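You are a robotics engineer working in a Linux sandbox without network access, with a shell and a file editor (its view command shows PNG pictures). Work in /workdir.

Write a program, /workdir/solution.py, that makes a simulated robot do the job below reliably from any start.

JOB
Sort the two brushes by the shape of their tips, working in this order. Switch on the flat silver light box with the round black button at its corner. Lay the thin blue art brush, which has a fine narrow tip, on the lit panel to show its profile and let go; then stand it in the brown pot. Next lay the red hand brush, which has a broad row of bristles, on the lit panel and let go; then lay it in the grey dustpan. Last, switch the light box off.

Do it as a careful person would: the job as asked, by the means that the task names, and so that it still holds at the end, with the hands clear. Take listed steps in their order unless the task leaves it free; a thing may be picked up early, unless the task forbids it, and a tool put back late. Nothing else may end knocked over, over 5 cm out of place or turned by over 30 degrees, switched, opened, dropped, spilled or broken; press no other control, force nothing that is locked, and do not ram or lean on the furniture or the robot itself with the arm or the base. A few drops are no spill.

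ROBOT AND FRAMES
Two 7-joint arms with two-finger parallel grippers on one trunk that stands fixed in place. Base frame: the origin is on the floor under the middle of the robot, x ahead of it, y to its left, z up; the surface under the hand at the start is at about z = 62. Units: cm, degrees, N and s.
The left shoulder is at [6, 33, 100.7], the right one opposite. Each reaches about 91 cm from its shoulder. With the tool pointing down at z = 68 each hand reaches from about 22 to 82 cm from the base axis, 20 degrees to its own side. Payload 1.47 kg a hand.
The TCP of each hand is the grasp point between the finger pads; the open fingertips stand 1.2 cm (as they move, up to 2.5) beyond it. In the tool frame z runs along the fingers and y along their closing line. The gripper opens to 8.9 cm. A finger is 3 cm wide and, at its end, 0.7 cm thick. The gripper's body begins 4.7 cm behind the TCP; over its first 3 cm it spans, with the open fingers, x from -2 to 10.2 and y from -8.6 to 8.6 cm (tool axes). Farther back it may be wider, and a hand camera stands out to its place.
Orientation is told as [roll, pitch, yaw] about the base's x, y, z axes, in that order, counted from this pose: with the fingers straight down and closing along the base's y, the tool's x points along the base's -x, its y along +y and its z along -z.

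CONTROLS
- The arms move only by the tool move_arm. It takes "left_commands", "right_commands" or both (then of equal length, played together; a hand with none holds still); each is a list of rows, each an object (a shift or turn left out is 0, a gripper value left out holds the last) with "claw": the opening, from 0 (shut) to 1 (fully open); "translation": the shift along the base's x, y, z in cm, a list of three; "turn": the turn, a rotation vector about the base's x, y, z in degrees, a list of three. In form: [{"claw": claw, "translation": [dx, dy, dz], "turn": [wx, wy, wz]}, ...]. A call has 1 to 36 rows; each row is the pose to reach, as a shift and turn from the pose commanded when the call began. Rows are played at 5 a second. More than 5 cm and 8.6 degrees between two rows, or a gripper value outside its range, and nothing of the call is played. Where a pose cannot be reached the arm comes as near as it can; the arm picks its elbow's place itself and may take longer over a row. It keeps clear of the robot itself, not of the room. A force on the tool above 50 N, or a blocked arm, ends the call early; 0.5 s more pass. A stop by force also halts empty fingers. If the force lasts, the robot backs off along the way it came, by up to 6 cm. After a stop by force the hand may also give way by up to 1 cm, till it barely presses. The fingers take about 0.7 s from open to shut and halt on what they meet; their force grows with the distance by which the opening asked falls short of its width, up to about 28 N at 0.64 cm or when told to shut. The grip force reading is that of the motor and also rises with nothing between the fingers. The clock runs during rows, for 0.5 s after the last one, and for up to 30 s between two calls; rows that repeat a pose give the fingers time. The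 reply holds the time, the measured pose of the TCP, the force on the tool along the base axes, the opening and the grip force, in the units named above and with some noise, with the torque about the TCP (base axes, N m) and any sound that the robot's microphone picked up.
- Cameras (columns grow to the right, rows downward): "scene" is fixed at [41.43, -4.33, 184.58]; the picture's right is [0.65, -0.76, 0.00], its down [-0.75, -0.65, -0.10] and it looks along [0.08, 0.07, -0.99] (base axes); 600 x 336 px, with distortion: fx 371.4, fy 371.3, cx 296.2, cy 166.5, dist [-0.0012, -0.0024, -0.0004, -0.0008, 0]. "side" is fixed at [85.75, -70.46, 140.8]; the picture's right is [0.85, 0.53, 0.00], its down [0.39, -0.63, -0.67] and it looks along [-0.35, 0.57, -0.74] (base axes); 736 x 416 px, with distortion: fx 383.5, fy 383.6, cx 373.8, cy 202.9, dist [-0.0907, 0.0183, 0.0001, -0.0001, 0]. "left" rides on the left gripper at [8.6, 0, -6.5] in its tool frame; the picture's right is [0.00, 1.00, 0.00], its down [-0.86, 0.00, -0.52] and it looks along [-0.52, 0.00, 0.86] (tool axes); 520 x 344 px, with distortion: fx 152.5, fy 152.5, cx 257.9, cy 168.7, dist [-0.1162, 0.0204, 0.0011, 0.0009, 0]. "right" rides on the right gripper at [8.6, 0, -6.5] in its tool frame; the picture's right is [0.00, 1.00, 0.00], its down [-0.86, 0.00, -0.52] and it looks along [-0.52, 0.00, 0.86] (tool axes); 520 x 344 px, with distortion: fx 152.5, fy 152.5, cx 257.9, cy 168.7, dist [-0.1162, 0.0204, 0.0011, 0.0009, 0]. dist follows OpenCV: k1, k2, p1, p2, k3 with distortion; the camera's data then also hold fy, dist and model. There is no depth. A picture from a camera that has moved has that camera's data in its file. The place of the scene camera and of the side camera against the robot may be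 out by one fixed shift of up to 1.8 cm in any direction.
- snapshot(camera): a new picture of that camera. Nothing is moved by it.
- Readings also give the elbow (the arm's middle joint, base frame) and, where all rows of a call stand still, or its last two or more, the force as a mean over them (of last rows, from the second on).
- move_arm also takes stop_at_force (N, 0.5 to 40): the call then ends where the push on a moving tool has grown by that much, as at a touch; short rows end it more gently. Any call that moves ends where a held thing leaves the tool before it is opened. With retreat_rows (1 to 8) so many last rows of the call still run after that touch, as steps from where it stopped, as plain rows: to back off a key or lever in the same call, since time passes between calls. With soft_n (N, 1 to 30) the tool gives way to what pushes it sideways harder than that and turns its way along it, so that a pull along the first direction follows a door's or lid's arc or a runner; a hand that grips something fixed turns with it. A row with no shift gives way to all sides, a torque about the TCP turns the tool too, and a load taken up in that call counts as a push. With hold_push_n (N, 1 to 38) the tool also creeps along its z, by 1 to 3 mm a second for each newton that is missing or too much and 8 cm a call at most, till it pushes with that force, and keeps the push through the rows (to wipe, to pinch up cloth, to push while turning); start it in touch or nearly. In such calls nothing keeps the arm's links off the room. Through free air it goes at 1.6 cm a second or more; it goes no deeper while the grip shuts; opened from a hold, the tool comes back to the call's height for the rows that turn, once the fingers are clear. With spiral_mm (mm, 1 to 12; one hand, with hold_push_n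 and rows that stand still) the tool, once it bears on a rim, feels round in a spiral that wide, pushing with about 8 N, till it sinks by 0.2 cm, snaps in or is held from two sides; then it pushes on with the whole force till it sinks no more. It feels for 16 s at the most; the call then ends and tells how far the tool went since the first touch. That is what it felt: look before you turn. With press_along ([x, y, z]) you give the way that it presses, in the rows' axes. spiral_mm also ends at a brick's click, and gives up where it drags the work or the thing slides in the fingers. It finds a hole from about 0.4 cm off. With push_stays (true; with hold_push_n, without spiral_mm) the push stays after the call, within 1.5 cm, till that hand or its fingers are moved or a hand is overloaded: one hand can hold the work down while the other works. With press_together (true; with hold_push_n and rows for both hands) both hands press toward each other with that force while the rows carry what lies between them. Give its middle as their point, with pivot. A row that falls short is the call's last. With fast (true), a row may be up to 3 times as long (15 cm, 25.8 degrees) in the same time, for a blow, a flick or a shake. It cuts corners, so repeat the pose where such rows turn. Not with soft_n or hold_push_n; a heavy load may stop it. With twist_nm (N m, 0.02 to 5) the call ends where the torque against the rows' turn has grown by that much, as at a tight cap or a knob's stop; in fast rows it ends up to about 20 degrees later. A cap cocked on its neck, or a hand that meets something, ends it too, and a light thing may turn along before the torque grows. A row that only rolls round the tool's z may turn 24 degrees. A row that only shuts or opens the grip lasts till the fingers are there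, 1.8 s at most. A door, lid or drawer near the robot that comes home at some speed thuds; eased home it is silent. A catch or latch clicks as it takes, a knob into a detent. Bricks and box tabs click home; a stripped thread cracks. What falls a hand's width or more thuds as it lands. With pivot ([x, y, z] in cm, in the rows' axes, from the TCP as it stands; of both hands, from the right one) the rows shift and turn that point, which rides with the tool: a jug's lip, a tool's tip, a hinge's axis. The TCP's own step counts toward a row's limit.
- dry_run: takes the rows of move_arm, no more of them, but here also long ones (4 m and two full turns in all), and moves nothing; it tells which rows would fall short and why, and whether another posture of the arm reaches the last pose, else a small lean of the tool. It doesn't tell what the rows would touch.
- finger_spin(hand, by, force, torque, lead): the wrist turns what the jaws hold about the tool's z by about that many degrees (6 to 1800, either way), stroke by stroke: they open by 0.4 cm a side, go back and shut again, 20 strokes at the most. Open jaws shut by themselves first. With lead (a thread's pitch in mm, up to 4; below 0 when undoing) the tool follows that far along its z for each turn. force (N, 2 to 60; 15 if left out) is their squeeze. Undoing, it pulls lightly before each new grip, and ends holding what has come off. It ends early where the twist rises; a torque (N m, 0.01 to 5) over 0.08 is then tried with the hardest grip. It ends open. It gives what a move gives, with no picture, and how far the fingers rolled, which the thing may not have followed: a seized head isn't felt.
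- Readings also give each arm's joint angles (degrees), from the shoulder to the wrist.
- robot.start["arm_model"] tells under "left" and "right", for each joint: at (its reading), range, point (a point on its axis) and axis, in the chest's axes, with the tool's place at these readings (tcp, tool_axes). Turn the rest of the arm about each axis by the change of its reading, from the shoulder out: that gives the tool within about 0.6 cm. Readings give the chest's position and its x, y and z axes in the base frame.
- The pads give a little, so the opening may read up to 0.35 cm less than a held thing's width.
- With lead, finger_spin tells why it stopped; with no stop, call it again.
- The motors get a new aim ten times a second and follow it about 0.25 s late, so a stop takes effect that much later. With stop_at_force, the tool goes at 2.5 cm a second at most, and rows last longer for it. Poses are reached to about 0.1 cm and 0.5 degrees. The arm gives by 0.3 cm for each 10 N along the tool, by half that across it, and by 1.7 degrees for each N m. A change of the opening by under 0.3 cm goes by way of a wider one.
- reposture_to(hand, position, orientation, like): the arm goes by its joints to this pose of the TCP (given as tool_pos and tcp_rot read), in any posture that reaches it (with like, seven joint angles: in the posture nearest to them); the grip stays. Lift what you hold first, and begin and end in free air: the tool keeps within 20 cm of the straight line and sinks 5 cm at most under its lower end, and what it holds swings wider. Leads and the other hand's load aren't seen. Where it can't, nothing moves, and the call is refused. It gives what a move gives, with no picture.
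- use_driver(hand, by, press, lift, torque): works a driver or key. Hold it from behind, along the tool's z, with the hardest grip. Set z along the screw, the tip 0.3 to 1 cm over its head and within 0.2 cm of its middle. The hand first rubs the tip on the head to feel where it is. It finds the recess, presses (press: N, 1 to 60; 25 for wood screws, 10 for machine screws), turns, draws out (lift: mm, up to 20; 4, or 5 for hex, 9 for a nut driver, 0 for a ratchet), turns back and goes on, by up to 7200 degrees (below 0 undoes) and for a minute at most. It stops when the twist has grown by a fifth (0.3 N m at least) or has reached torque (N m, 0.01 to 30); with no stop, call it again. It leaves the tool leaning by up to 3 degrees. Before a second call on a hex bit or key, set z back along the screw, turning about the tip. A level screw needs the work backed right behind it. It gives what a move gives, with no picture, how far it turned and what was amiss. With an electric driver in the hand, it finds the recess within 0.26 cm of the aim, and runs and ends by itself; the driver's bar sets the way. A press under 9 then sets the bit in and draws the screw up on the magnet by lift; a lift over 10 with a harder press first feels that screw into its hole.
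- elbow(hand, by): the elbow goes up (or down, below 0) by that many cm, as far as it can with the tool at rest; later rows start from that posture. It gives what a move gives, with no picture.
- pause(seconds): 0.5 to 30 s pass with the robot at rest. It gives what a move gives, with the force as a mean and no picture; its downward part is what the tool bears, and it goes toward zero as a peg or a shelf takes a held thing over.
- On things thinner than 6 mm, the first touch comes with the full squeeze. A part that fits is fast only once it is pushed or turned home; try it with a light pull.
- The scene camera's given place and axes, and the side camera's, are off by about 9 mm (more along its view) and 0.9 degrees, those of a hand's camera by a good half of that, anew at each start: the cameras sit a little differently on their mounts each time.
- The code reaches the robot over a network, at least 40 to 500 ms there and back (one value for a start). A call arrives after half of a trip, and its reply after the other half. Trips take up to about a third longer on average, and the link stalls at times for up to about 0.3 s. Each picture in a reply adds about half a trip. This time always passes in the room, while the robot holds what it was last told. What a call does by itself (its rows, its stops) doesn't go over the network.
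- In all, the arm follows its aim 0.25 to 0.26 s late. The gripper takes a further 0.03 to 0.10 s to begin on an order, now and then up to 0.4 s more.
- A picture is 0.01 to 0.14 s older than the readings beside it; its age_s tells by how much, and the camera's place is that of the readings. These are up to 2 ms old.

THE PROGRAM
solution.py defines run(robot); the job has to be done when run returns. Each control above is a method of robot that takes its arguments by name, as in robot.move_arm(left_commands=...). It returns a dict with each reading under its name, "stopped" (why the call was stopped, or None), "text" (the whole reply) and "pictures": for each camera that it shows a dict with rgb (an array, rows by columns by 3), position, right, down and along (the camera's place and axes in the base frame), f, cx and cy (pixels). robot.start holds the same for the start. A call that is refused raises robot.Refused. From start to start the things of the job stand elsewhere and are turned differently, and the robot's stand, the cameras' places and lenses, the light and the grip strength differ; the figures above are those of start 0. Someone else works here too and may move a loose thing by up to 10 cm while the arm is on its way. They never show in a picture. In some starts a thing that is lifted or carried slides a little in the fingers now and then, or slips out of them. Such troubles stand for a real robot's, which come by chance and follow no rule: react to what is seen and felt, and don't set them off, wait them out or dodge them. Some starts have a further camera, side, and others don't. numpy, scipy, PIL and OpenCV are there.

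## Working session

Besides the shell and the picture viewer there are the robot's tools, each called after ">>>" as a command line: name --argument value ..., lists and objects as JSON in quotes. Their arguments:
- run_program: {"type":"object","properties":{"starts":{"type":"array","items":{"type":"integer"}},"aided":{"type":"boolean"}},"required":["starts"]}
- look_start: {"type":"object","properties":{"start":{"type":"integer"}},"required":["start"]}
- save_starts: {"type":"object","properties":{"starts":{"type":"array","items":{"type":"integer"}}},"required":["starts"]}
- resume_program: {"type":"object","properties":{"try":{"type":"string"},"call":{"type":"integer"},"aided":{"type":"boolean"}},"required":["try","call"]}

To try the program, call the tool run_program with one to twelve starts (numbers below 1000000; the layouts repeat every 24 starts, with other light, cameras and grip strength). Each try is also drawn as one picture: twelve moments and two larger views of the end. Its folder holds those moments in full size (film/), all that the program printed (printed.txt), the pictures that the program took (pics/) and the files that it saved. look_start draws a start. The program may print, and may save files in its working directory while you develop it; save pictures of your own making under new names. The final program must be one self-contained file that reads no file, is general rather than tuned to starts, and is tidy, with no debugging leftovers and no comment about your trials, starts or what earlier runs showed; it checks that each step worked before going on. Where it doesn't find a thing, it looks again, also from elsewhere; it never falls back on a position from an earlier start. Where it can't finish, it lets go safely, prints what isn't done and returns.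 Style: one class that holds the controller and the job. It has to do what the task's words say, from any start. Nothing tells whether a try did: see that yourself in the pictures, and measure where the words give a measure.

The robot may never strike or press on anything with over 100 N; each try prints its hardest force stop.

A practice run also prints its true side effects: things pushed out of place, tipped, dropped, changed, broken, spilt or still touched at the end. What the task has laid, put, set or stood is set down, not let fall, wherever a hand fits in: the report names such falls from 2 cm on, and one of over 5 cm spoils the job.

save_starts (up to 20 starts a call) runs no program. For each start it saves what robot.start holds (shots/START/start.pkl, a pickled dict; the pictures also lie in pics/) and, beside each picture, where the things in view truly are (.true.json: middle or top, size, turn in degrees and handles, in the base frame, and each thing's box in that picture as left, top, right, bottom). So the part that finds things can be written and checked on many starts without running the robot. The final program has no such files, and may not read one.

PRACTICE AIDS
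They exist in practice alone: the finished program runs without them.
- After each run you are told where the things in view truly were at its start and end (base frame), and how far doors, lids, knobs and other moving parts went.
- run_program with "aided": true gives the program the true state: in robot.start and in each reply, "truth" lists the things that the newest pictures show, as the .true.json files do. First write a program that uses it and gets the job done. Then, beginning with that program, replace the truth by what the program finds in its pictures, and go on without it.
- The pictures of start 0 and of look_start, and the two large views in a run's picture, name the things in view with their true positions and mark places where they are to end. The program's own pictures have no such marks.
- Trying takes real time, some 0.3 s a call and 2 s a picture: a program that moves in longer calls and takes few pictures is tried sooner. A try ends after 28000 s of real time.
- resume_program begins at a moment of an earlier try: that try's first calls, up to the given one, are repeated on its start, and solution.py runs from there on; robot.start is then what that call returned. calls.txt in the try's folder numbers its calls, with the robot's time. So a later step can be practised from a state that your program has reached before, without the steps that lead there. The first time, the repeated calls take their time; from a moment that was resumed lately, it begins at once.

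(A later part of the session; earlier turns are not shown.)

```bash
cd /workdir && cat src/30_vision.py
```

```text
    # ------------------------------------------------------------------ cameras

    @staticmethod
    def distort(view, x, y):
        k1, k2, p1, p2, k3 = view["dist"]
        square = x * x + y * y
        gain = 1 + square * (k1 + square * (k2 + square * k3))
        return (x * gain + 2 * p1 * x * y + p2 * (square + 2 * x * x),
                y * gain + 2 * p2 * x * y + p1 * (square + 2 * y * y))

    def project(self, view, points):
        """Columns and rows of base-frame points; those behind the lens fall outside the picture."""
        seen = (points - view["origin"]).astype(np.float32) @ view["axes"].T.astype(np.float32)
        depth = np.maximum(seen[..., 2], 1e-3)
        x, y = np.clip(seen[..., 0] / depth, -3, 3), np.clip(seen[..., 1] / depth, -3, 3)
        x, y = self.distort(view, x, y)
        return x * view["f"][0] + view["centre"][0], y * view["f"][1] + view["centre"][1]

    def unproject(self, view, pixels):
        """Unit rays of pixels, in the camera's axes."""
        goal = (pixels - view["centre"]) / view["f"]
        plain = goal.copy()
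        for _ in range(40):
            plain += 0.5 * (goal - np.stack(self.distort(view, plain[..., 0], plain[..., 1]), -1))
        rays = np.concatenate([plain, np.ones_like(plain[..., :1])], -1)
        return rays / np.linalg.norm(rays, axis=-1, keepdims=True)

    def lens(self, camera, picture):
        axes = np.array([picture["right"], picture["down"], picture["along"]], float)
        axes /= np.linalg.norm(axes, axis=1, keepdims=True)
        return {"camera": camera, "axes": axes,
                "origin": np.array(picture["position"]) + self.camera_shift.get(camera, np.zeros(3)) @ axes,
                "f": (float(picture["f"]), float(picture.get("fy", picture["f"]))),
                "centre": (float(picture["cx"]), float(picture["cy"])),
                "dist": [float(k) for k in picture.get("dist", np.zeros(5))]}

    def snapshot(self, camera):
        return self.robot.snapshot(camera=camera)["pictures"][camera]

    def look(self, camera):
        return self.make_view(camera, self.snapshot(camera))

    def calibrate(self, hand, pictures):
        """Correct a hand camera's place by where it sees the open fingertips."""
        levels = [picture["rgb"].max(2).astype(np.float32) for picture in pictures]
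        levels = [level / max(np.percentile(level[200:280, 140:380], 10), 1) for level in levels]
        for level in [np.max(levels, 0)] + levels:
            dark = cv2.morphologyEx((level[175:] < 1.55).astype(np.uint8), cv2.MORPH_OPEN, np.ones((3, 3)))
            labels = cv2.connectedComponents(dark)[1]
            tips = []
            for first, last in ((150, 230), (285, 365)):
                counts = np.bincount(labels[60:90, first:last].ravel(), minlength=2)
                rows, columns = np.nonzero(labels[:, first:last] == counts[1:].argmax() + 1)
                if len(rows):
                    tips.append([first + columns[rows < rows.min() + 5].mean(), 175 + rows.min()])
            if len(tips) < 2 or abs(tips[0][1] - tips[1][1]) > 3 or tips[0][1] < 180:
                continue
            view = self.lens(hand, pictures[-1])
            tcp, tool = self.measured(hand)
            rays = self.unproject(view, np.array(tips)) @ view["axes"]
            across = np.eye(3) - rays[:, :, None] * rays[:, None]
            ends = tcp + FINGERTIPS @ tool.T
            shift = np.linalg.solve(across.sum(0), np.einsum("nij,nj->i", across, ends)) - view["origin"]
            if np.linalg.norm(shift) < 2.5:
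                self.camera_shift[hand] += view["axes"] @ shift
                return

    def unhidden(self, view, rays):
        """Which rays pass the arms and what they hold."""
        clear = np.ones(rays.shape[:2], bool)
        for hand in HANDS:
            balls = self.present_balls(hand)
            own = hand == view["camera"]
            for *middle, radius in balls[len(LINK_BALLS):-3] if own else balls:
                offset = middle - view["origin"]
                room = offset @ offset - (radius + (0.2 if own else 1.0)) ** 2
                if room > 0:
                    clear &= rays @ offset < np.sqrt(room)
        return clear

    def wood_tone(self, camera, tones, on_desk):
        """The desk's log colour, against which all colours are judged whatever the light."""
        if camera not in self.wood:
            bright = tones[tones[..., 1] > np.percentile(tones[..., 1], 40)]
            warmth = bright[:, 0] - bright[:, 2]
            grey = np.median(bright[warmth < np.percentile(warmth, 40)], 0)
            self.wood[camera] = grey - grey[1] + WOOD_TONE
        for slack in (0.06, 0.04):
            change = tones - self.wood[camera]
            alike = on_desk & (np.abs(np.diff(change)) < slack).all(-1) & (np.abs(change[..., 1]) < 0.7)
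            if alike.sum() > 200:
                self.wood[camera] = np.median(tones[alike], 0)
        return self.wood[camera]

    def make_view(self, camera, picture):
        """A picture with its lens and, for each colour, a map from -1 (no) over 0 (hidden) to 1."""
        view = self.lens(camera, picture)
        rgb = picture["rgb"]
        height, width = rgb.shape[:2]
        if camera not in self.rays:
            pixels = np.stack(np.meshgrid(np.arange(1.0, width, 3), np.arange(1.0, height, 3)), -1)
            self.rays[camera] = self.unproject(view, pixels)
        rays = self.rays[camera] @ view["axes"]
        clear = self.unhidden(view, rays)
        ground = view["origin"] + rays * (view["origin"][2] - DESK_Z) / np.maximum(-rays[..., 2:], 1e-3)
        tone = np.log(cv2.GaussianBlur(rgb.astype(np.float32), (0, 0), 0.6) + 3)
        tone -= self.wood_tone(camera, tone[1::3, 1::3], clear & self.on_desk(ground, 0)).astype(np.float32)
        light = tone.mean(2)
        red_green, green_blue = tone[..., 0] - tone[..., 1], tone[..., 1] - tone[..., 2]
        warmth = red_green + green_blue
        ramp = self.ramp
        level = rgb.astype(np.float32).mean(2)
        around = cv2.morphologyEx(level, cv2.MORPH_CLOSE, np.ones((13, 13)))
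        white = ramp(level, 200, 220)
        streak = ramp(around - level, 8, 50) * ramp(around, 205, 220)  # a thin shadow on the lit panel
        neutral = np.maximum(ramp(-warmth, 0.10, 0.28), white)
        colours = {
            "wood": ramp(-np.abs(warmth), -0.28, -0.10) * ramp(-red_green, -0.25, -0.12) * ramp(light, -0.7, -0.4),
            "warm": ramp(warmth, -0.25, 0.0),
            "silver": neutral * ramp(light, -0.35, -0.1),
            "grey": neutral * ramp(-light, -0.3, -0.1) * ramp(light, -1.0, -0.6),
            "black": ramp(-light, 0.45, 0.95) * ramp(-red_green, -0.3, -0.1),
            "dark": ramp(-light, -0.05, 0.65),
            "red": ramp(red_green - np.maximum(green_blue, 0), 0.18, 0.45),
            "maroon": ramp(red_green, 0.05, 0.2) * ramp(-green_blue, 0.0, 0.1),
            "brown": ramp(green_blue, 0.05, 0.2) * ramp(red_green, -0.02, 0.08),
            "olive": ramp(green_blue - red_green, 0.03, 0.13),
            "cool": np.maximum(ramp(-warmth, 0.0, 0.8) * (1 - white), streak),
            "blue": np.maximum(ramp(-green_blue, 0.22, 0.42) * ramp(-warmth, 0.3, 0.5), streak),
            "white": white,
        }
        seen = np.kron(clear, np.ones((3, 3), np.float32))
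        seen = cv2.copyMakeBorder(seen, 0, 3, 0, 3, cv2.BORDER_REPLICATE)[:height, :width]
        view["maps"] = {name: (2 * value - 1).astype(np.float32) * seen for name, value in colours.items()}
        view["maps"].update(seen=np.ascontiguousarray(seen), tone=tone, level=level)
        return view

    def sample(self, view, points, *names):
        """The named maps' values where base-frame points appear."""
        columns, rows = self.project(view, points)
        count = columns.size
        block = [np.resize(axis.astype(np.float32), (count // 1024 + 1, 1024)) for axis in (columns, rows)]
        values = [cv2.remap(view["maps"][name], *block, cv2.INTER_LINEAR) for name in names]
        values = [v.reshape(-1, *v.shape[2:])[:count].reshape(columns.shape + v.shape[2:]) for v in values]
        return values[0] if len(names) == 1 else values

    # ------------------------------------------------------------------ finding things

    def make_shapes(self):
        """For each form of a thing: the least score, search steps (cm, degrees), turn of symmetry, and parts.

        A part is (colour, weight, points); a weight below 0 says that the colour is absent there.
        """
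        grid, span = self.grid, np.linspace

        def ring(radius, z, count=16):
            return radius * self.heading(np.arange(count) * 360 / count) + [0, 0, z]

        def frame(x, y, z):
            return np.vstack([grid([-x, x], span(-y, y, 14), z), grid(span(-x, x, 11), [-y, y], z)])

        def ends(reach):
            return np.vstack([grid(reach, 0, 5.2), grid(np.negative(reach), 0, 7.0)])

        shaft = span(-7.5, 7.5, 14)
        head, handle = span(-0.5, 13.4, 10), span(-13.4, -2.5, 8)
        leaning = span([3.0, 0, 8.8], [6.6, 0, 13.6], 8)  # the shaft above the pot's rim
        beside = np.vstack([leaning + step for step in ([0, 1, 0], [0, -1, 0], [0.8, 0, -0.6], [-0.8, 0, 0.6])])
        shapes = {
            "light box": (0.5, 2.0, 6, 180, [
                ("silver", 3, np.vstack([frame(15.3, 20.3, 2.2), frame(8, 12, 2.2)[::3]])),
                ("wood", 1, frame(17.8, 22.8, 1.0)), ("silver", -2, frame(17.0, 22.0, 1.5))]),
            "lit panel": (0.5, 1.5, 6, 180, [
                ("white", 1, np.vstack([frame(*PANEL_HALF - inset, BOX_HEIGHT) for inset in (0.8, 3)])),
                ("white", -1, frame(*PANEL_HALF + 0.8, BOX_HEIGHT))]),
            "button": (0.35, 0.3, 360, 360, [
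                ("dark", 1, np.vstack([ring(0.55, 0, 8), ring(0.25, 0, 4)])), ("dark", -1, ring(1.3, 0))]),
            "art brush": (0.22, 0.4, 3, 180, [
                ("cool", 3, grid(shaft, 0, ART_RADIUS)), ("blue", 2, grid(shaft, 0, ART_RADIUS)),
                ("cool", -3, grid(shaft, [-1.0, 1.0], ART_RADIUS)),
                ("blue", -0.5, grid([-9.2, -8.6, 8.6, 9.2], 0, ART_RADIUS))]),
            "standing brush": (0.45, 0.5, 5, 360, [("blue", 1, leaning), ("blue", -0.5, beside)]),
            "hand brush": (0.55, 0.8, 5, 360, [
                ("red", 3, grid(head, [-1.0, 0, 1.0], 5.6)), ("red", 2, grid(handle, [-0.4, 0.4], 6.7)),
                ("red", -2, grid(head, [-2.6, 2.6], 5.6)), ("red", -2, grid(handle, [-1.7, 1.7], 6.7)),
                ("red", 1, ends([13.0, 13.4, 13.8])), ("red", -1, ends([14.6, 15.2, 16.0])),
                ("wood", -1, grid(span(1, 11, 6), 0, [2, 3.5]))]),
            "pot": (0.4, 0.8, 360, 360, [
                ("brown", 2, np.vstack([ring(2.7, z, 8) for z in (1, 3, 5)])), ("brown", 2, ring(3.2, 8.2)),
                ("brown", -2, ring(4.5, 8.5)), ("brown", -1, ring(4.3, 0.3))]),
            "dustpan": (0.5, 1.2, 5, 360, [
                ("grey", 2, grid([1, 5, 9], span(-9, 9, 5), 0.3)), ("grey", 1, grid(12.2, span(-10, 10, 9), 0.3)),
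                ("black", 3, grid([13.7, 16.5], span(-11.3, 11.3, 9), 0.3)),
                ("black", -1, grid(17.9, span(-11, 11, 9), 0)),
                ("black", -1, grid([15.5, 16.7], [-13.0, 13.0], 0)),
                ("grey", 1, grid(span(-15, -6, 6), 0, 5.3)),
                ("wood", 1, grid(span(-15, -9, 4), [-2.5, 2.5], 5.3))]),
        }
        grip = span([-13.2, 4.0, 2.2], [-2.5, 3.35, 2.2], 9)
        for form, back in FALLEN.items():
            parts = [("red", 3, grid(head, 2.3, 3.4)), ("red", 2, grip), ("olive", 3, grid(head, [-1.6, 0.4], 3.0)),
                     ("red", -2, grid(head, 0.8, 3.4)), ("red", -1, grid(head[2:], 4.2, 1.0)),
                     ("red", -2, np.vstack([grip + [0, 1.6, 0], grip - [0, 1.6, 0]])),
                     ("red", 1, np.array([[13.6, 2.3, 3.4], [-13.7, 4.0, 1.8]])),
                     ("red", -1, np.array([[14.9, 2.3, 2.0], [-14.8, 4.0, 1.8]]))]
            shapes[form] = (0.5, 0.8, 5, 360, [(colour, weight, points * [1, back, 1]) for colour, weight, points in parts])
        return shapes

    def agreement(self, view, parts, poses):
        """How well a thing at these poses explains the picture (-1 to 1), and the share in sight."""
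        total = sum(abs(weight) for _, weight, _ in parts)
        score, share = 0.0, 0.0
        for colour, weight, points in parts:
            value, seen = self.sample(view, self.to_base(poses[:, None], points), colour, "seen")
            score = score + weight * value.mean(1) / total
            share = share + abs(weight) * seen.mean(1) / total
        return score, share

    def match(self, view, form, middle, radius, least_share=0.5):
        """The pose within a radius that best explains the picture: (pose, score, share in sight), or None."""
        least_score, step, turn, symmetry, parts = self.shapes[form]
        offsets = self.grid(*[np.arange(-radius, radius + step / 2, step)] * 2, 0)
        places = middle[:3] + offsets[np.linalg.norm(offsets, axis=1) <= radius + step]
        places = places[self.on_desk(places, 3.0)]
        if not len(places):
            return None
        if form != "button":
            places[:, 2] = DESK_Z if form in LOOKS["light box"] else self.ground(places)
        colour, _, points = parts[0]
        promise = self.sample(view, places + [0, 0, points[:, 2].mean()], colour)
        places = places[np.argsort(-promise)[:1000]]
        yaws = np.arange(0, symmetry, turn)
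        poses = np.column_stack([np.repeat(places, len(yaws), 0), np.tile(yaws, len(places))])
        sparse = [(colour, weight, points[::1 + len(points) // 20]) for colour, weight, points in parts]
        scores = self.agreement(view, sparse, poses)[0]
        around = np.arange(-2, 3) / 2
        nudges = self.grid(around * step, around * step, 0, around * turn if turn < 360 else 0)
        found = []
        for _ in range(4):
            pose = poses[scores.argmax()]
            alike = np.abs(self.wrap(poses[:, 3] - pose[3])) < 20
            scores[alike & (np.linalg.norm(poses[:, :2] - pose[:2], axis=1) < 4 * step)] = -1
            for scale in (1.5, 1.0, 0.5, 0.3):
                trials = pose + nudges * scale
                value = self.agreement(view, parts, trials)[0]
                weight = np.exp((value - value.max()) / 0.004)
                pose = weight @ trials / weight.sum()
            score, share = self.agreement(view, parts, pose[None])
            found.append((pose, float(score[0]), float(share[0])))
        pose, score, share = max(found, key=lambda hit: hit[1])
        if share < least_share or score < share * (least_score + 0.3 * (1 - share)):
            return None
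        return pose, score, share

    def fit_desk(self, views):
        """The desk's pose, square to the light box, from its back and side edges."""
        def edges(x, y):
            return np.vstack([self.grid(np.linspace(-30, 30, 16), [-y, y], 0),
                              self.grid(x, np.linspace(-44, 44, 23), 0)])

        parts = [("warm", -np.sign(offset), edges(*DESK_HALF + offset)) for offset in (-3, -1, 1, 3)]
        box = self.things["light box"]
        box = box + [0, 0, 0, 180 * (self.heading(box[3]) @ box[:3] < 0)]
        poses = self.compose(box, self.grid(np.arange(-18, 19), np.arange(-27, 28), 0, 0))
        return poses[sum(self.agreement(view, parts, poses)[0] for view in views).argmax()]

    def on_desk(self, places, beyond):
        if "desk" not in self.things:
            return (places[..., 0] > 12) & (np.hypot(places[..., 0], places[..., 1]) < 110)
        return (np.abs(self.to_local(self.things["desk"], places)[..., :2]) < DESK_HALF + beyond).all(-1)

    def ground(self, places):
        """The height of the desk or the light box under these places."""
        on_box = (np.abs(self.to_local(self.things["light box"], places)[..., :2]) < BOX_HALF).all(-1)
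        return DESK_Z + BOX_HEIGHT * on_box

    def face_box(self, view, pose):
        """Turn a light box's outline so that its button is at the right corner."""
        if "light box" in self.things:
            return pose + [0, 0, 0, 180 * (abs(self.wrap(pose[3] - self.things["light box"][3])) > 90)]
        best, faced = 0, None
        for turned in (pose, pose + [0, 0, 0, 180]):
            hit = self.match(view, "button", self.to_base(turned, BUTTON), 2.0)
            if hit and hit[1] > best:
                best, faced = hit[1], turned
        return faced

    def face_art_brush(self, view, shaft):
        """The art brush's pose on the line of its shaft, from how blue and how dark that line is."""
        along = np.arange(-20, 20, 0.2)
        strip = self.to_base(shaft, self.grid(along, np.linspace(-1.4, 1.4, 15), ART_RADIUS))
        tone, seen = self.sample(view, strip.reshape(-1, 15, 3), "tone", "seen")
        left, right = tone[:, :2].mean(1), tone[:, -2:].mean(1)
        plain = (seen.min(1) > 0.9) & (np.abs(left - right).max(1) < 0.35)
        contrast = tone.mean(1) - (left + right) / 2
        measured = np.stack([contrast[:, 2] - contrast[:, 0], -contrast.mean(1)]) * plain
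        middles, sides = self.grid(np.arange(-9, 9, 0.1), [1, -1]).T
        places = sides[:, None] * (along - middles[:, None])
        expected = np.stack([np.interp(places, ART_PROFILE[0], row) for row in ART_PROFILE[1:]], 1) * plain
        sizes = np.linalg.norm(expected, axis=2) * np.linalg.norm(measured, axis=1)
        fits = ((expected * measured).sum(2) / np.maximum(sizes, 1e-6)) @ [0.6, 0.4]
        best = fits.argmax()
        if fits[best] < 0.7:
            return None
        return self.compose(shaft, [middles[best], 0, 0, 90 - 90 * sides[best]])

    def find_lamp(self, views):
        """Keep clear of the dark red shade over the desk: the space that looks so from every side."""
        points = self.to_base(self.things["desk"], self.grid(
            np.arange(-30, 36, 1.5), np.arange(-48, 55, 1.5), np.arange(20, 52, 1.5)))
        votes = np.array([self.sample(view, points, "maroon") for view in views])
        hull = points[((votes > 0.3).sum(0) >= 2) & (votes > -0.3).all(0)]
        if len(hull) < 40:
            return False
        middle = np.median(hull, 0)
        hull = hull[np.linalg.norm(hull - middle, axis=1) < 13]
        self.things["lamp"] = np.append(hull.mean(0), 0)
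        self.solids["lamp"] = (5.0, [(0, 0, 1, 0, 0, 9, 8)])
        return True

    def spot(self, view, name, form, reach, least_share):
        """Look for one form of a thing, within reach of where it was or anywhere: (pose, score, share), or None."""
        if form == "standing brush":
            return self.match(view, form, self.things["pot"], 0.5, least_share)
        middle, radius = (self.things[name], reach) if reach else (np.array([45, 0, DESK_Z]), 95)
        hit = self.match(view, form, middle, radius, least_share)
        if not hit:
            return None
        pose = hit[0]
        if name == "light box":
            pose = self.face_box(view, pose)
            if form == "lit panel" and pose is not None:
                pose = self.compose(pose, [-PANEL_MIDDLE[0], 0, 0, 0])
        elif form == "art brush":
            pose = self.face_art_brush(view, pose)
        return None if pose is None else (pose, *hit[1:])

    def notice(self, views, name, reach=None, least_share=0.65):
        """Update a thing's pose from the best of these pictures; tells whether any showed it."""
        found = []
        for view in views:
            for form in (LOOKS_ONCE_HANDLED if name in self.handled else LOOKS).get(name, [name]):
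                hit = self.spot(view, name, form, reach, least_share)
                if hit:
                    pose, score, share = hit
                    distance = np.linalg.norm(pose[:3] - view["origin"])
                    doubt = (0.3 + 0.0006 * distance ** 2 if view["camera"] in HANDS else 3.0) / share ** 3
                    found.append((score - 0.05 * doubt, doubt, form if form in self.solids else name, pose))
        if not found:
            return False
        _, doubt, form, pose = max(found, key=lambda hit: hit[0])
        known = self.doubt.get(name, np.inf)
        if doubt <= known + 0.3 or not self.near(pose, self.things[name], doubt + known):
            self.things[name], self.form[name], self.doubt[name] = pose, form, doubt
        return True
```

```bash
cd /workdir && cat src/40_plan.py src/50_move.py
```

```text
    # ------------------------------------------------------------------ planning

    @staticmethod
    def strain(gap, margin):
        """A cost that is slight where a gap exceeds its margin, and 10 where none is left."""
        return 10 * np.exp(np.minimum(-3 * gap / margin, 4))

    def crowding(self, balls, without=()):
        """The cost of each row of balls for coming near the room and the things."""
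        cost = np.zeros(len(balls))
        balls = balls.astype(np.float32)
        for name, pose in self.things.items():
            if name in without or name == self.held:
                continue
            margin, blocks = self.solids[self.form.get(name, name)]
            local = self.to_local(pose, balls[..., :3]).astype(np.float32)
            gap = np.inf
            for block in np.array(blocks, np.float32):
                beyond = np.maximum(np.abs(local - block[:3]) - block[3:6], 0)
                flat = np.maximum(np.hypot(beyond[..., 0], beyond[..., 1]) - block[6], 0)
                gap = np.minimum(gap, np.hypot(flat, beyond[..., 2]))
            cost += self.strain((gap - balls[..., 3]).min(1), margin)
        return cost

    def awkwardness(self, hand, joints, misses, carried, without=()):
        """The cost of rows of joint angles: reach, joint stops, the other arm, the room and the things."""
        low, high = self.arms[hand]["range"].T
        room = np.minimum(joints - low, high - joints)
        room[:, 3] = np.minimum(joints[:, 3] - 40, room[:, 3])
        balls = self.arm_balls(hand, joints, carried)
        other = self.resting_balls(HANDS[hand == "left"])
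        own = balls[:, 1::2, None]
        apart = np.linalg.norm(own[..., :3] - other[:, :3], axis=3) - own[..., 3] - other[:, 3]
        return (self.strain(room, 18).sum(1) + 10 * misses + self.strain(apart.min((1, 2)), 8)
                + self.crowding(balls, without))

    def rest_pose(self, hand, inward=0.0, tilt=0.0):
        """A high pose near the shoulder; swung inward, the hand camera overlooks the desk."""
        yaw = self.wrap(self.things["desk"][3]) - SIDE[hand] * inward
        wrist = self.arms[hand]["points"][1] + 31 * self.heading(yaw) + [0, 0, 34]
        return self.backed_off([*wrist, yaw + SIDE[hand] * 28, tilt], -25)

    def resting_balls(self, hand):
        joints = self.posture(hand, self.rest_pose(hand)[None])[0]
        return self.arm_balls(hand, joints, np.array([[0, 0, -5, 8.0], [0, 0, -15, 7.0]]))[0]

    def pose_cost(self, hand, poses, opening, without):
        """The cost of working at tool poses (any array of them), coming in along the fingers."""
        cost = 0.0
        for distance in (0, 5, HOVER):
            near = self.backed_off(poses.reshape(-1, 5), distance)
            cost = np.maximum(cost, self.awkwardness(
                hand, *self.posture(hand, near), self.hand_balls(opening), without))
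        return cost.reshape(poses.shape[:-1])

    def grasps(self, name):
        """Ways to hold a brush, as tool poses in its frame, and how much each is disliked."""
        form = self.form[name]
        if name == "art brush":
            along, flip, tilt = np.vstack([self.grid(np.arange(-7, 7, 1.5), [0, 180], [-20, 0, 20]),
                                           self.grid([0.5, 2], 0, STANDING_TILTS)]).T
            height, dislike = 0.12, np.abs(along + 0.5) * 0.12 + np.abs(tilt) * 0.015
        else:
            alongs, height = ([4.5, 6.5], 0.7) if form in FALLEN else ([1, 3, 5.5], 3.8)
            along, flip, tilt = self.grid(alongs, [0, 180], [-30, -15, 0, 15, 25]).T
            dislike = np.abs(along - HAND_BALANCE) * 0.4 + np.abs(tilt) * 0.03
        grasps = np.column_stack([along, 0 * along, 0 * along, flip, tilt])
        grasps[:, 2] = height + FINGER_CORNER * np.abs(np.sin(np.radians(tilt)))
        return self.backed_off(grasps, self.finger_reach(WIDTH[form])), dislike

    def jaws(self, name):
        return JAWS[self.form[name]]

    def places(self, name, target):
        """Poses at which a brush can be laid on the panel or in the dustpan, and their costs."""
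        balls = self.thing_balls(name)
        if target == "light box":
            local = self.grid(np.arange(-9, 6, 2.0), np.arange(-12, 13, 3.0), BOX_HEIGHT, np.arange(0, 360, 15))
            cost = self.strain(self.panel_margin(name, local), 3.0)
        else:
            local = self.grid(np.arange(3, 11, 1.0), np.arange(-6, 7, 1.0), PAN_FLOOR, np.arange(0, 360, 10))
            cost = 0.06 * np.sum((local[:, :2] - PAN_MIDDLE[:2]) ** 2, 1)
        places = self.compose(self.things[target], local[cost < 4])
        middles = self.to_base(places[:, None], balls[:, :3])
        placed = np.dstack([middles, np.broadcast_to(balls[:, 3], middles.shape[:2])])
        cost = cost[cost < 4] + self.crowding(placed, (name, "light box") if target == "light box" else (name,))
        good = np.flatnonzero(cost < cost.min() + 1.5)
        good = good[np.random.default_rng(0).permutation(len(good))[:140]]
        return places[good], cost[good]

    def panel_margin(self, name, local):
        """How far a brush at these poses in the light box's frame lies inside the panel's edge."""
        balls = self.thing_balls(name)
        middles = self.to_base(local[..., None, :], balls[:, :3]) - PANEL_MIDDLE
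        return (PANEL_HALF - np.abs(middles[..., :2]) - balls[:, 3:]).min((-1, -2))

    def standing_poses(self, grasps, yaws):
        """Tool poses [grasp, yaw] that put the art brush's butt on the pot's floor, leaning ahead."""
        lean = np.radians(LEAN)
        along, above = grasps[:, :1] + ART_HALF, grasps[:, 2:3] - ART_RADIUS
        local = np.zeros((len(grasps), len(yaws), 5))
        local[..., 0] = 0.4 + along * np.sin(lean) - above * np.cos(lean)
        local[..., 2] = POT_FLOOR + along * np.cos(lean) + above * np.sin(lean)
        local[..., 4] = grasps[:, 4:] + 90 - LEAN
        return self.compose(np.column_stack([np.tile(self.things["pot"][:3], (len(yaws), 1)), yaws]), local)

    def endings(self, hand, name, target, grasps):
        """For each grasp, tool poses that bring a brush to the target, and their costs."""
        if target == "pot":
            poses = self.standing_poses(grasps, np.arange(0, 360, 15))
            fit = np.flatnonzero((grasps[:, 3] == 0) & (grasps[:, 4] <= max(STANDING_TILTS)))
            cost = np.full(poses.shape[:2], 99.0)
            if len(fit):
                cost[fit] = np.maximum(*[self.pose_cost(hand, poses[fit] + [0, 0, rise, 0, 0], self.jaws(name), [name])
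                                         for rise in (0, POT_HEIGHT + 2)])
            return poses, cost
        places, cost = self.places(name, target)
        poses = self.compose(places, grasps[:, None])
        without = (name, "light box") if target == "light box" else (name,)
        return poses, cost + self.pose_cost(hand, poses, self.jaws(name), without)

    def onward_cost(self, name):
        """For each place on the panel, the least cost of taking a brush from there to where it belongs."""
        grasps, dislike = self.grasps(name)
        places = self.places(name, "light box")[0]
        best = []
        for hand in HANDS:
            ending = dislike + self.endings(hand, name, HOME[name], grasps)[1].min(1)
            fit = np.argsort(ending)[:12]
            poses = self.compose(places, grasps[fit, None])
            best.append((ending[fit, None] + self.pose_cost(hand, poses, self.jaws(name), (name, "light box"))).min(0))
        return np.minimum(np.min(best, 0), TOO_COSTLY)

    def plan_grasp(self, name, target):
        """The hand and grasp that best take a brush from where it lies to the target, and the cost."""
        grasps, dislike = self.grasps(name)
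        thing = self.things[name]
        without = (name, "light box") if thing[2] > DESK_Z + 1 else (name,)
        onward = self.onward_cost(name) if target == "light box" else 0
        plans = []
        for hand in HANDS:
            poses = self.wound(hand, self.compose(thing, grasps))
            taking = dislike + self.pose_cost(hand, poses, self.jaws(name), without)
            fit = np.argsort(taking)[:16 if target == "light box" else None]
            ends, cost = self.endings(hand, name, target, grasps[fit])
            cost = taking[fit] + (cost + onward + self.detour(hand, poses[fit, None], ends)).min(1)
            plans.append((cost.min(), hand, grasps[fit[cost.argmin()]]))
        return min(plans, key=lambda plan: plan[0])

    def plan_ending(self, target):
        """The tool pose at which the held brush is best put down at the target, and the cost."""
        hand, name = self.holder, self.held
        ends, cost = self.endings(hand, name, target, self.grasp[None])
        cost = cost[0] + self.detour(hand, self.pose(hand), ends[0])
        if target == "light box":
            cost += self.onward_cost(name)
        return cost.min(), ends[0, cost.argmin()]

    def easiest(self, hand, poses):
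        """Of some tool poses in free air, the one that suits the arm best, and its cost."""
        cost = self.awkwardness(hand, *self.posture(hand, poses), self.carried_balls(hand))
        cost += self.detour(hand, self.pose(hand), poses)
        return cost.min(), poses[cost.argmin()]

    def detour(self, hand, start, ends):
        """A small cost for long ways and turns."""
        change = self.wound(hand, ends) - start
        return 0.02 * np.linalg.norm(change[..., :2], axis=-1) + 0.006 * np.abs(change[..., 3])

    def route(self, hand, goal):
        """The corners of a clear way for the tool from where it is to the goal."""
        start, goal = self.pose(hand), self.wound(hand, goal)
        middle = (start + goal) / 2
        routes = []
        for rise in (None, 0, 4, 9, 16):
            for aside in np.vstack([np.zeros(3), *[r * self.heading(np.arange(0, 360, 60)) for r in (9, 20)]]):
                corners = np.array([start, start, middle + [*aside, 0, 0], goal, goal])
                if rise is not None:
                    corners[1:4, 2] = max(start[2], goal[2]) + rise
                routes.append(corners)
                if aside.any() and rise in (0, 9):
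                    routes.append(np.array([start, [*corners[2, :3], *start[3:]], corners[2],
                                            [*corners[2, :3], *goal[3:]], goal]))
        routes = np.array(routes)
        part = np.linspace(0, 1, 9)[1:, None]
        paths = (routes[:, :-1, None] * (1 - part) + routes[:, 1:, None] * part).reshape(len(routes), -1, 5)
        joints, misses = self.follow(hand, self.joints(hand), paths)
        cost = self.awkwardness(hand, joints.reshape(-1, 7), 0.3 * misses.ravel(), self.carried_balls(hand))
        cost = cost.reshape(len(routes), -1)
        if hand == self.holder:
            cost += 1.5 * ~self.on_desk(paths[..., :3], -6.0)
        length = np.linalg.norm(np.diff(routes[..., :3], axis=1), axis=2).sum(1)
        best = (cost.max(1) + 2 * cost.mean(1) + 0.03 * length).argmin()
        if cost[best].max() > max(TOO_COSTLY, cost[best, 0] + 2):
            raise RuntimeError(f"no clear way for the {hand} hand")
        return routes[best, 1:]

    # ------------------------------------------------------------------ moving

    def send(self, hand, poses, opening=None, **options):
        """Play tool poses as the rows of one call; returns why it was stopped, or None."""
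        tcp, tool = self.aim[hand]
        turns = Rotation.from_matrix(self.tool_axes(poses) @ tool.T).as_rotvec(degrees=True)
        rows = [{"translation": (pose[:3] - tcp).tolist(), "turn": turn.tolist()} for pose, turn in zip(poses, turns)]
        if opening is not None:
            rows = [dict(row, claw=opening / FULL_OPENING) for row in rows]
        self.readings.update(self.robot.move_arm(**{hand + "_commands": rows}, **options))
        self.aim[hand] = poses[-1, :3], self.tool_axes(poses[-1])
        tcp, tool = self.measured(hand)
        astray = np.linalg.norm(tcp - self.aim[hand][0]) > 0.8 or np.abs(tool - self.aim[hand][1]).max() > 0.04
        if self.readings["stopped"] or astray:
            self.aim[hand] = tcp, tool
        self.check_hold()
        return self.readings["stopped"]

    def glide(self, hand, corners, opening=None):
        """Move through free air along tool poses, starting and stopping gently."""
        corners = np.vstack([self.pose(hand), corners])
        change = np.diff(corners, axis=0)
        stride = 2.5 if hand == self.holder else 4.0
        rows = np.maximum(np.linalg.norm(change[:, :3], axis=1) / stride, np.linalg.norm(change[:, 3:], axis=1) / 7.5)
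        marks = np.append(0, np.cumsum(rows + 1e-6))
        calls = int(np.ceil(marks[-1] / 21))
        share = marks[-1] / calls
        speed = np.array([0.25, 0.5, 0.75] + [1] * int(np.ceil(max(share - 3, 0))) + [0.75, 0.5, 0.25, 0])
        for call in range(calls):
            times = share * (call + np.cumsum(speed) / speed.sum())
            poses = np.column_stack([np.interp(times, marks, column) for column in corners.T])
            if self.send(hand, poses, opening):
                raise RuntimeError(f"the {hand} arm was stopped on its way")
        if np.linalg.norm(self.pose(hand)[:3] - corners[-1, :3]) > 1.0:
            raise RuntimeError(f"the {hand} arm fell short")

    def shift(self, hand, goal):
        """Glide straight to a nearby tool pose."""
        self.glide(hand, [self.wound(hand, goal, self.joints(hand)[6])])

    def creep(self, hand, goal, force):
        """Move straight to a tool pose, slowing toward its end; tells whether a touch ended the move."""
        start, goal = self.pose(hand), self.wound(hand, goal, self.joints(hand)[6])
        self.way_back.setdefault(hand, start)
        length = max(np.linalg.norm((goal - start)[:3]), 0.1)
        left = np.concatenate([np.arange(length - 0.3, 1.6, -max(0.5, length / 26)), np.arange(1.4, -0.1, -0.2)])
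        poses = goal + (start - goal) * (left[left < length] / length)[:, None]
        return bool(self.send(hand, poses, stop_at_force=force))

    def withdraw(self, hand, goal=None):
        """Take a hand straight up from its work, the way it came or to a given pose."""
        came_from = self.way_back.pop(hand, None)
        goal = came_from if goal is None else goal
        if goal is not None:
            self.shift(hand, goal)

    def set_jaws(self, hand, opening, rows=1):
        """Open or shut the fingers with the tool at rest; more rows make it slower."""
        openings = np.linspace(self.opening(hand), opening, rows + 1)[1:]
        commands = [{"claw": float(np.clip(value / FULL_OPENING, 0, 1))} for value in openings]
        self.readings.update(self.robot.move_arm(**{hand + "_commands": commands}))

    def check_hold(self):
        if self.held and self.opening(self.holder) < 0.3 * WIDTH[self.form[self.held]]:
            name = self.let_go()
            self.doubt[name] = np.inf
            raise RuntimeError(f"the {name} is not in the fingers")

    def let_go(self):
        """Note that the held brush now lies where the hand had it; returns its name."""
        name, tool = self.held, self.pose(self.holder)
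        pose = np.array([0, 0, 0, tool[3] - self.grasp[3]])
        pose[:3] = tool[:3] - self.to_base(pose, self.grasp[:3])
        pose[2] = self.ground(pose[:3])
        self.things[name], self.doubt[name] = pose, 3.0
        self.holder = self.held = self.grasp = None
        return name

    def unswivel(self, hand):
        """Bring the elbow back above the arm if it has swung out to a side."""
        like = self.posture(hand, self.pose(hand)[None])[0][0]
        like[6] = np.clip(like[6], -165, 165)
        cost = self.awkwardness(hand, np.linspace(self.joints(hand), like, 9), 0, self.carried_balls(hand))
        if abs(self.joints(hand)[2]) < 30 or cost.max() > max(TOO_COSTLY, cost[0] + 2):
            return
        try:
            self.readings.update(self.robot.reposture_to(
                hand=hand, position=self.readings[hand + "_tool_pos"],
                orientation=self.readings[hand + "_tcp_rot"], like=like.tolist()))
        except self.robot.Refused:
            return
        self.aim[hand] = self.measured(hand)

    def travel(self, hand, goal, opening=None):
        self.glide(hand, self.route(hand, goal), opening)

    def rest(self, hand):
        goal = self.rest_pose(hand)
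        if np.abs(self.pose(hand) - self.wound(hand, goal)).max() > 2:
            self.travel(hand, goal, None if hand == self.holder else FULL_OPENING)
            if hand != self.holder:
                self.unswivel(hand)

    def reach(self, hand, goal, opening=None):
        """Send a hand to a pose, with the other one out of its way."""
        self.rest(HANDS[hand == "left"])
        self.travel(hand, goal, opening)
```

```bash
cd /workdir && cat src/60_job.py debug_tail.py
```

```text
    # ------------------------------------------------------------------ looking about

    def survey(self):
        """Find the light box, the desk, the lamp and the things to sort."""
        for turn in (0, 40, -80):
            for hand in HANDS if turn else ():
                self.shift(hand, self.pose(hand) + [0, 0, 0, turn, 0])
            pictures = {camera: self.snapshot(camera) for camera in CAMERAS}
            for hand in HANDS:
                self.calibrate(hand, [pictures[hand]])
            views = [self.make_view(camera, pictures[camera]) for camera in CAMERAS]
            if self.notice(views, "light box"):
                break
        else:
            raise RuntimeError("the light box was not found")
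        self.things["desk"] = self.fit_desk(views)
        for name in MOVABLE:
            self.notice(views, name)
        for inward in (30, 10):
            for hand in HANDS:
                self.unswivel(hand)
                self.travel(hand, self.rest_pose(hand, inward, 28))
            views = [self.look(camera) for camera in CAMERAS]
            if self.find_lamp(views):
                break
        for name in MOVABLE:
            self.notice(views, name, least_share=0.97)

    def overlook(self, place):
        """Pictures of a place on the desk from a free hand above it or, with no place, of the whole desk."""
        if place is None:
            for hand in HANDS:
                self.rest(hand)
            return [self.look(camera) for camera in CAMERAS]
        poses = np.array([[*(place[:2] - back * self.heading(yaw)[:2]), DESK_Z + height, yaw, tilt]
                          for back, height, tilt in ((4, 22, 0), (4, 27, 0), (12, 22, 20))
                          for yaw in range(0, 360, 30)])
        cost, pose, hand = min([(*self.easiest(hand, poses), hand) for hand in HANDS if hand != self.holder],
                               key=lambda plan: plan[0])
        if cost > TOO_COSTLY:
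            return []
        self.reach(hand, pose, FULL_OPENING)
        return [self.look(hand)]

    def search(self, name):
        """Find a thing anywhere on the desk: round its last place, from above, and part by part."""
        last = [self.things[name]] if name in self.things else []
        parts = self.to_base(self.things["desk"], self.grid([-16, 12], [-30, 0, 30], 0))
        for place in [*last, None, *parts]:
            self.doubt[name] = np.inf
            if not self.notice(self.overlook(place), name):
                continue
            if self.doubt[name] < 1.2 or name == "light box":
                return
            self.doubt[name] = np.inf
            if self.notice(self.overlook(self.things[name]), name, 13):
                return
        raise RuntimeError(f"the {name} was not found")

    def locate(self, name):
        if self.doubt.get(name, np.inf) == np.inf:
            self.search(name)

    def close_look(self, hand, name):
        """Look afresh from a hand at a thing, and at what stands round it; returns the picture."""
        view = self.look(hand)
        for other in MOVABLE:
            if other != name and other in self.things and other not in self.handled:
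                self.notice([view], other, 12, 0.97)
        self.doubt[name] = np.inf
        if not self.notice([view], name, 13, 0.45):
            raise RuntimeError(f"the {name} is no longer where it was")
        return view

    def glow(self, view):
        """How bright the panel looks, beside the desk and in itself."""
        points = PANEL_MIDDLE + self.grid(np.linspace(-10, 10, 15), np.linspace(-16, 16, 21), 0)
        level, tone, seen = self.sample(view, self.to_base(self.things["light box"], points), "level", "tone", "seen")
        if seen.mean() < 0.1:
            raise RuntimeError("the panel is out of sight")
        return np.median((tone.mean(1) + level / 250)[seen > 0.9])

    def between_fingers(self, hand, name):
        """Whether a brush still lies where the open fingers have come down."""
        view, form = self.look(hand), self.form[name]
        if name == "art brush":
            hit = self.spot(view, name, form, 4, 0.5)
            return bool(hit) and self.near(hit[0], self.things[name], 2.5, 10)
        poses = self.compose(self.things[name], self.grid([-1, 0, 1], [-0.5, 0, 0.5], 0, [-3, 0, 3]))
        score, share = self.agreement(view, self.shapes[form][-1], poses)
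        return (score > 0.45 * share).any()

    def out_of_balance(self, hand):
        """Whether the wrist feels the hand brush to be held far from where it should be."""
        across = self.heading(self.pose(hand)[3] - self.grasp[3] + 90)
        lever = 100 * across @ self.readings[hand + "_torque"] / HAND_WEIGHT
        return abs(HAND_BALANCE - lever - self.grasp[0]) > 4.5

    # ------------------------------------------------------------------ the job

    def switch(self, on):
        """Press the button with shut fingers, and see that the panel changes as wanted."""
        def presses():
            button = self.to_base(self.things["light box"], BUTTON)
            return self.backed_off(self.grid(*button, np.arange(0, 360, 15), 0), self.finger_reach(0))

        if self.shining == on:
            return
        self.locate("light box")
        plans = []
        for hand in HANDS:
            cost = self.pose_cost(hand, presses(), 0, ["light box"]) + self.detour(hand, self.pose(hand), presses())
            cost += 0.01 * np.abs(self.wrap(presses()[:, 3] - self.things["light box"][3] - 40))
            plans.append((cost.min(), hand, cost.argmin()))
        _, hand, best = min(plans)
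        self.reach(hand, self.backed_off(presses()[best], HOVER + 6), 0)
        view = self.close_look(hand, "light box")
        before = self.glow(view)
        button = self.match(view, "button", self.to_base(self.things["light box"], BUTTON), 2.5)
        if not button:
            self.doubt["light box"] = np.inf
            raise RuntimeError("the button was not found")
        press = np.append(button[0][:2], presses()[best, 2:])
        self.shift(hand, self.backed_off(press, 3))
        self.creep(hand, self.backed_off(press, -0.7), 5.0)
        self.withdraw(hand, self.backed_off(press, HOVER + 6))
        change = self.glow(self.look(hand)) - before
        if abs(change) > 0.2:
            self.shining = change > 0
        if self.shining != on:
            raise RuntimeError("the light box did not switch")

    def approach(self, name, target):
        """Bring a hand above a brush in a way that suits the target; returns the hand and its grasp."""
        for _ in range(4):
            cost, hand, grasp = self.plan_grasp(name, target)
            if cost > 2 * TOO_COSTLY:
                self.doubt[name] = np.inf
                raise RuntimeError(f"no way to take the {name}")
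            form, planned = self.form[name], self.compose(self.things[name], grasp)
            self.reach(hand, self.backed_off(planned, HOVER), self.jaws(name))
            self.close_look(hand, name)
            if self.form[name] == form and self.near(self.compose(self.things[name], grasp), planned, 1.5, 8):
                return hand, grasp
        raise RuntimeError(f"the {name} was not seen to lie still")

    def pick(self, name, target):
        """Take a brush up; one that lies badly for the target is first turned round on the panel."""
        self.locate(name)
        if target != "light box" and self.plan_grasp(name, target)[0] > TOO_COSTLY:
            self.lay(name, "light box")
        hand, grasp = self.approach(name, target)
        pose = self.compose(self.things[name], grasp)
        self.shift(hand, self.backed_off(pose, HOVER - 3))
        self.creep(hand, pose - [0, 0, 0.3 * (name == "art brush"), 0, 0], 2.5)
        if self.pose(hand)[2] > pose[2] + 0.6 or not self.between_fingers(hand, name):
            self.doubt[name] = np.inf
            raise RuntimeError(f"the {name} is not between the fingers")
        self.set_jaws(hand, 0, 2)
        self.holder, self.held, self.grasp = hand, name, grasp
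        self.handled.add(name)
        self.check_hold()
        self.withdraw(hand, self.pose(hand) + [0, 0, 4, 0, 0])
        if name == "hand brush" and self.out_of_balance(hand):
            self.set_down(pose)
            self.release()
            self.doubt[name] = np.inf
            raise RuntimeError(f"the {name} was taken by its end")

    def bring(self, name, target):
        """Carry a brush to just above the target; returns the tool pose at which to set it down."""
        self.locate(target)
        if not self.held:
            self.pick(name, target)
        hand = self.holder
        for _ in range(4):
            cost, pose = self.plan_ending(target)
            if cost > 2 * TOO_COSTLY:
                raise RuntimeError(f"no way to bring the {name} to the {target}")
            planned = self.things[target]
            outlook = hover = pose + [0, 0, POT_HEIGHT + 3 if target == "pot" else 8, 0, 0]
            if target == "pot":  # from straight above, it is out of the camera's sight
                outlook = self.easiest(hand, np.array([
                    hover - [*back * self.heading(pose[3]), 0, less] for back, less in ((12, 0), (7, 15), (2, 30))]))[1]
            self.reach(hand, outlook)
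            if target == "light box":
                return pose
            self.close_look(hand, target)
            if self.near(self.things[target], planned, 1.5, 5):
                change = np.append(self.things[target][:3] - planned[:3], [0, 0])
                self.shift(hand, hover + change - [0, 0, 1, 0, 0])
                return pose + change
        raise RuntimeError(f"the {target} was not seen to stand still")

    def set_down(self, pose):
        """Lower the held brush until it is borne; returns how far above the given pose that was."""
        hand = self.holder
        if not self.creep(hand, pose - [0, 0, 0.6, 0, 0], 2.0):
            self.creep(hand, pose - [0, 0, 1.8, 0, 0], 2.0)
        elif self.pose(hand)[2] > pose[2] + 0.8:
            self.creep(hand, pose, 4.0)  # levels a brush that hangs askew
        return self.pose(hand)[2] - pose[2]

    def release(self):
        hand = self.holder
        self.set_jaws(hand, self.jaws(self.let_go()), 3)
        self.withdraw(hand, self.backed_off(self.pose(hand), HOVER))

    def start_afresh(self, target):
        """After a bad fit at the target, lay the brush back on the panel so as to take it anew."""
        name = self.held
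        self.withdraw(self.holder)
        self.lay(name, "light box")
        self.doubt[target] = np.inf
        raise RuntimeError(f"the {name} did not go into the {target}")

    def lay(self, name, target):
        """Lay a brush on the panel or in the dustpan, let go, and see that it lies there."""
        pose = self.bring(name, target)
        hand = self.holder
        if self.set_down(pose) > 2.0 and target == "dustpan":
            self.start_afresh(target)
        self.release()
        view = self.close_look(hand, name)
        self.notice([view], target, 12)
        brush, place = self.things[name], self.things[target]
        local = np.append(self.to_local(place, brush[:3]), brush[3] - place[3])
        inside = (np.abs(local[:3] - PAN_MIDDLE) < 8).all() if target == "dustpan" else self.panel_margin(name, local) > -0.5
        if not inside:
            raise RuntimeError(f"the {name} does not lie well within the {target}")

    def stand(self, name, target):
        """Stand the art brush in the pot, tip up, let go, and see that it stands there."""
        if not self.held:
            self.locate(name)
            if self.form[name] == "standing brush":
                return
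        pose = self.bring(name, target)
        hand = self.holder
        if self.set_down(pose) > 5.0:
            self.start_afresh(target)
        pot = self.spot(self.look(hand), target, target, 6, 0.5)
        if not pot or not self.near(pot[0], self.things[target], 3.2):
            raise RuntimeError(f"the {name} has come down beside the {target}")
        self.release()
        self.close_look(hand, name)
        if self.form[name] != "standing brush":
            raise RuntimeError(f"the {name} does not stand in the {target}")

    def empty_hands(self):
        """Put a brush that is still held down on the panel."""
        if self.held:
            self.lay(self.held, "light box")

    def persist(self, step, *arguments):
        """Try a step several times, from clear poses; tells whether it came off."""
        for _ in range(6):
            try:
                for hand in HANDS:
                    self.withdraw(hand)
                step(*arguments)
                return True
            except (RuntimeError, self.robot.Refused) as trouble:
                print("Setback:", trouble)
        return False

    def run(self):
        steps = [("find the things", self.survey),
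                 ("switch the light box on", self.switch, True),
                 ("lay the art brush on the lit panel", self.lay, "art brush", "light box"),
                 ("stand the art brush in the pot", self.stand, "art brush", "pot"),
                 ("lay the hand brush on the lit panel", self.lay, "hand brush", "light box"),
                 ("lay the hand brush in the dustpan", self.lay, "hand brush", "dustpan"),
                 ("switch the light box off", self.switch, False)]
        while steps and self.persist(*steps[0][1:]):
            steps.pop(0)
        if "desk" in self.things:
            self.persist(self.empty_hands)
            if len(steps) > 1 and self.shining and self.persist(*steps[-1][1:]):
                steps.pop()
            for hand in HANDS:
                self.persist(self.rest, hand)
        print("Not done: " + "; ".join(step[0] for step in steps) if steps else "The job is done.")


def run(robot):
    BrushSorter(robot).run()


# ---- development wrapper
import time as _time, traceback as _tb
np.set_printoptions(precision=1, suppress=True, linewidth=200)
_NAMES = {"art brush": "art brush", "hand brush": "hand brush", "pot": "brush water pot", "dustpan": "dustpan", "light box": "light box"}
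class _Spy:
    def __init__(s, robot):
        s._r = robot; s.start = robot.start; s.Refused = robot.Refused; s.n = 0; s.T = {}; s.note(robot.start)
    def note(s, rep):
        t = rep.get("truth") or []
        s.fresh = {x["name"] for x in t}
        for x in t: s.T[x["name"]] = x
    def __getattr__(s, k):
        f = getattr(s._r, k)
        def g(**a):
            s.n += 1
            try: rep = f(**a)
            except s.Refused as e:
                print(f"#{s.n} {k} REFUSED {str(e)[:200]}"); raise
            if k == "snapshot":
                s.note(rep); print(f"#{s.n} snap {a['camera']}")
            else:
                h = a.get("hand") or ("left" if "left_commands" in a else "right")
                heard = [l for l in rep["text"].splitlines() if "heard" in l]
                print(f"#{s.n} {k[:4]} {h[0]} t{rep['time_s']:.0f} p{rep[h+'_tool_pos']} r{rep[h+'_tcp_rot']} F{rep[h+'_ft_force']} w{rep[h+'_width']} q{np.round(rep[h+'_joint angles']).astype(int).tolist()}", (rep["stopped"] or "")[:110], *heard)
            return rep
        return g
def _wrap(name, show):
    f = getattr(BrushSorter, name)
    def g(self, *a, **k):
        t = _time.process_time(); r = f(self, *a, **k); show(self, a, r, _time.process_time() - t); return r
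    setattr(BrushSorter, name, g)
def _noticed(self, a, r, t):
    n = a[1]; T = self.robot.T.get(_NAMES[n]); txt = ""
    if r and T and T.get("centre") and _NAMES[n] in self.robot.fresh:
        p = self.things[n]; txt = f"err {np.array(p[:2]) - T['centre'][:2]} {self.wrap(p[3] - T['yaw'] - 90 * (n == 'light box')) * (n != 'pot'):.0f} tilt {T.get('tilt')}"
    print(f"   {n}: {r} {self.things.get(n)} {self.form.get(n) if self.form.get(n) != n else ''} d{self.doubt.get(n, 99):.1f} sc {self._sc} {txt}"); self._sc = []
def _matched(self, a, r, t):
    if a[1] != "button": self._sc.append((round(r[1], 2), round(r[2], 2)) if r else 0)
BrushSorter._sc = []
_wrap("match", _matched); _wrap("notice", _noticed)
for _n in ("plan_grasp", "plan_ending", "find_lamp", "glow", "between_fingers", "out_of_balance", "set_down"):
    _wrap(_n, lambda self, a, r, t, n=_n: print(f"   {n} {[x for x in a if isinstance(x, str)]} -> {r} {self.things.get('lamp') if n == 'find_lamp' else ''} ({t:.1f}s)"))
import copy as _copy, pickle as _pickle, sys as _sys
_LOG = []
def _looked(self, a, r, t):
    _LOG.append(_copy.deepcopy(dict(call=self.robot.n, camera=a[0], why=[_sys._getframe(k).f_code.co_name for k in (3, 4)],
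        readings={k: v for k, v in self.readings.items() if k not in ("pictures", "truth", "arm_model")},
        truth={k: v for k, v in self.robot.T.items() if k in self.robot.fresh},
        state={k: getattr(self, k) for k in ("things", "doubt", "form", "holder", "held", "grasp", "camera_shift", "wood", "solids", "handled")})))
    T = self.robot.T.get(self.held)
    if T and self.held in self.robot.fresh and T.get("centre"):
        tcp, tool = self.measured(self.holder); mid = (np.array([0, 0, 0.5 if self.held == "art brush" else 3.9]) - self.grasp[:3]) @ self.tool_axes(self.grasp)
        print(f"   in hand: off {(np.array(T['centre']) - tcp) @ tool - mid} tilt {T.get('tilt')}")
_wrap("snapshot", _looked)
def run(robot):
    B = BrushSorter(_Spy(robot))
    try: B.run()
    except Exception: _tb.print_exc()
    _pickle.dump(dict(log=_LOG, start={k: v for k, v in robot.start.items() if k != "pictures"}), open("record.pkl", "wb"))
    print("\n".join(["."] * 3 + [" " * 2600]))
```

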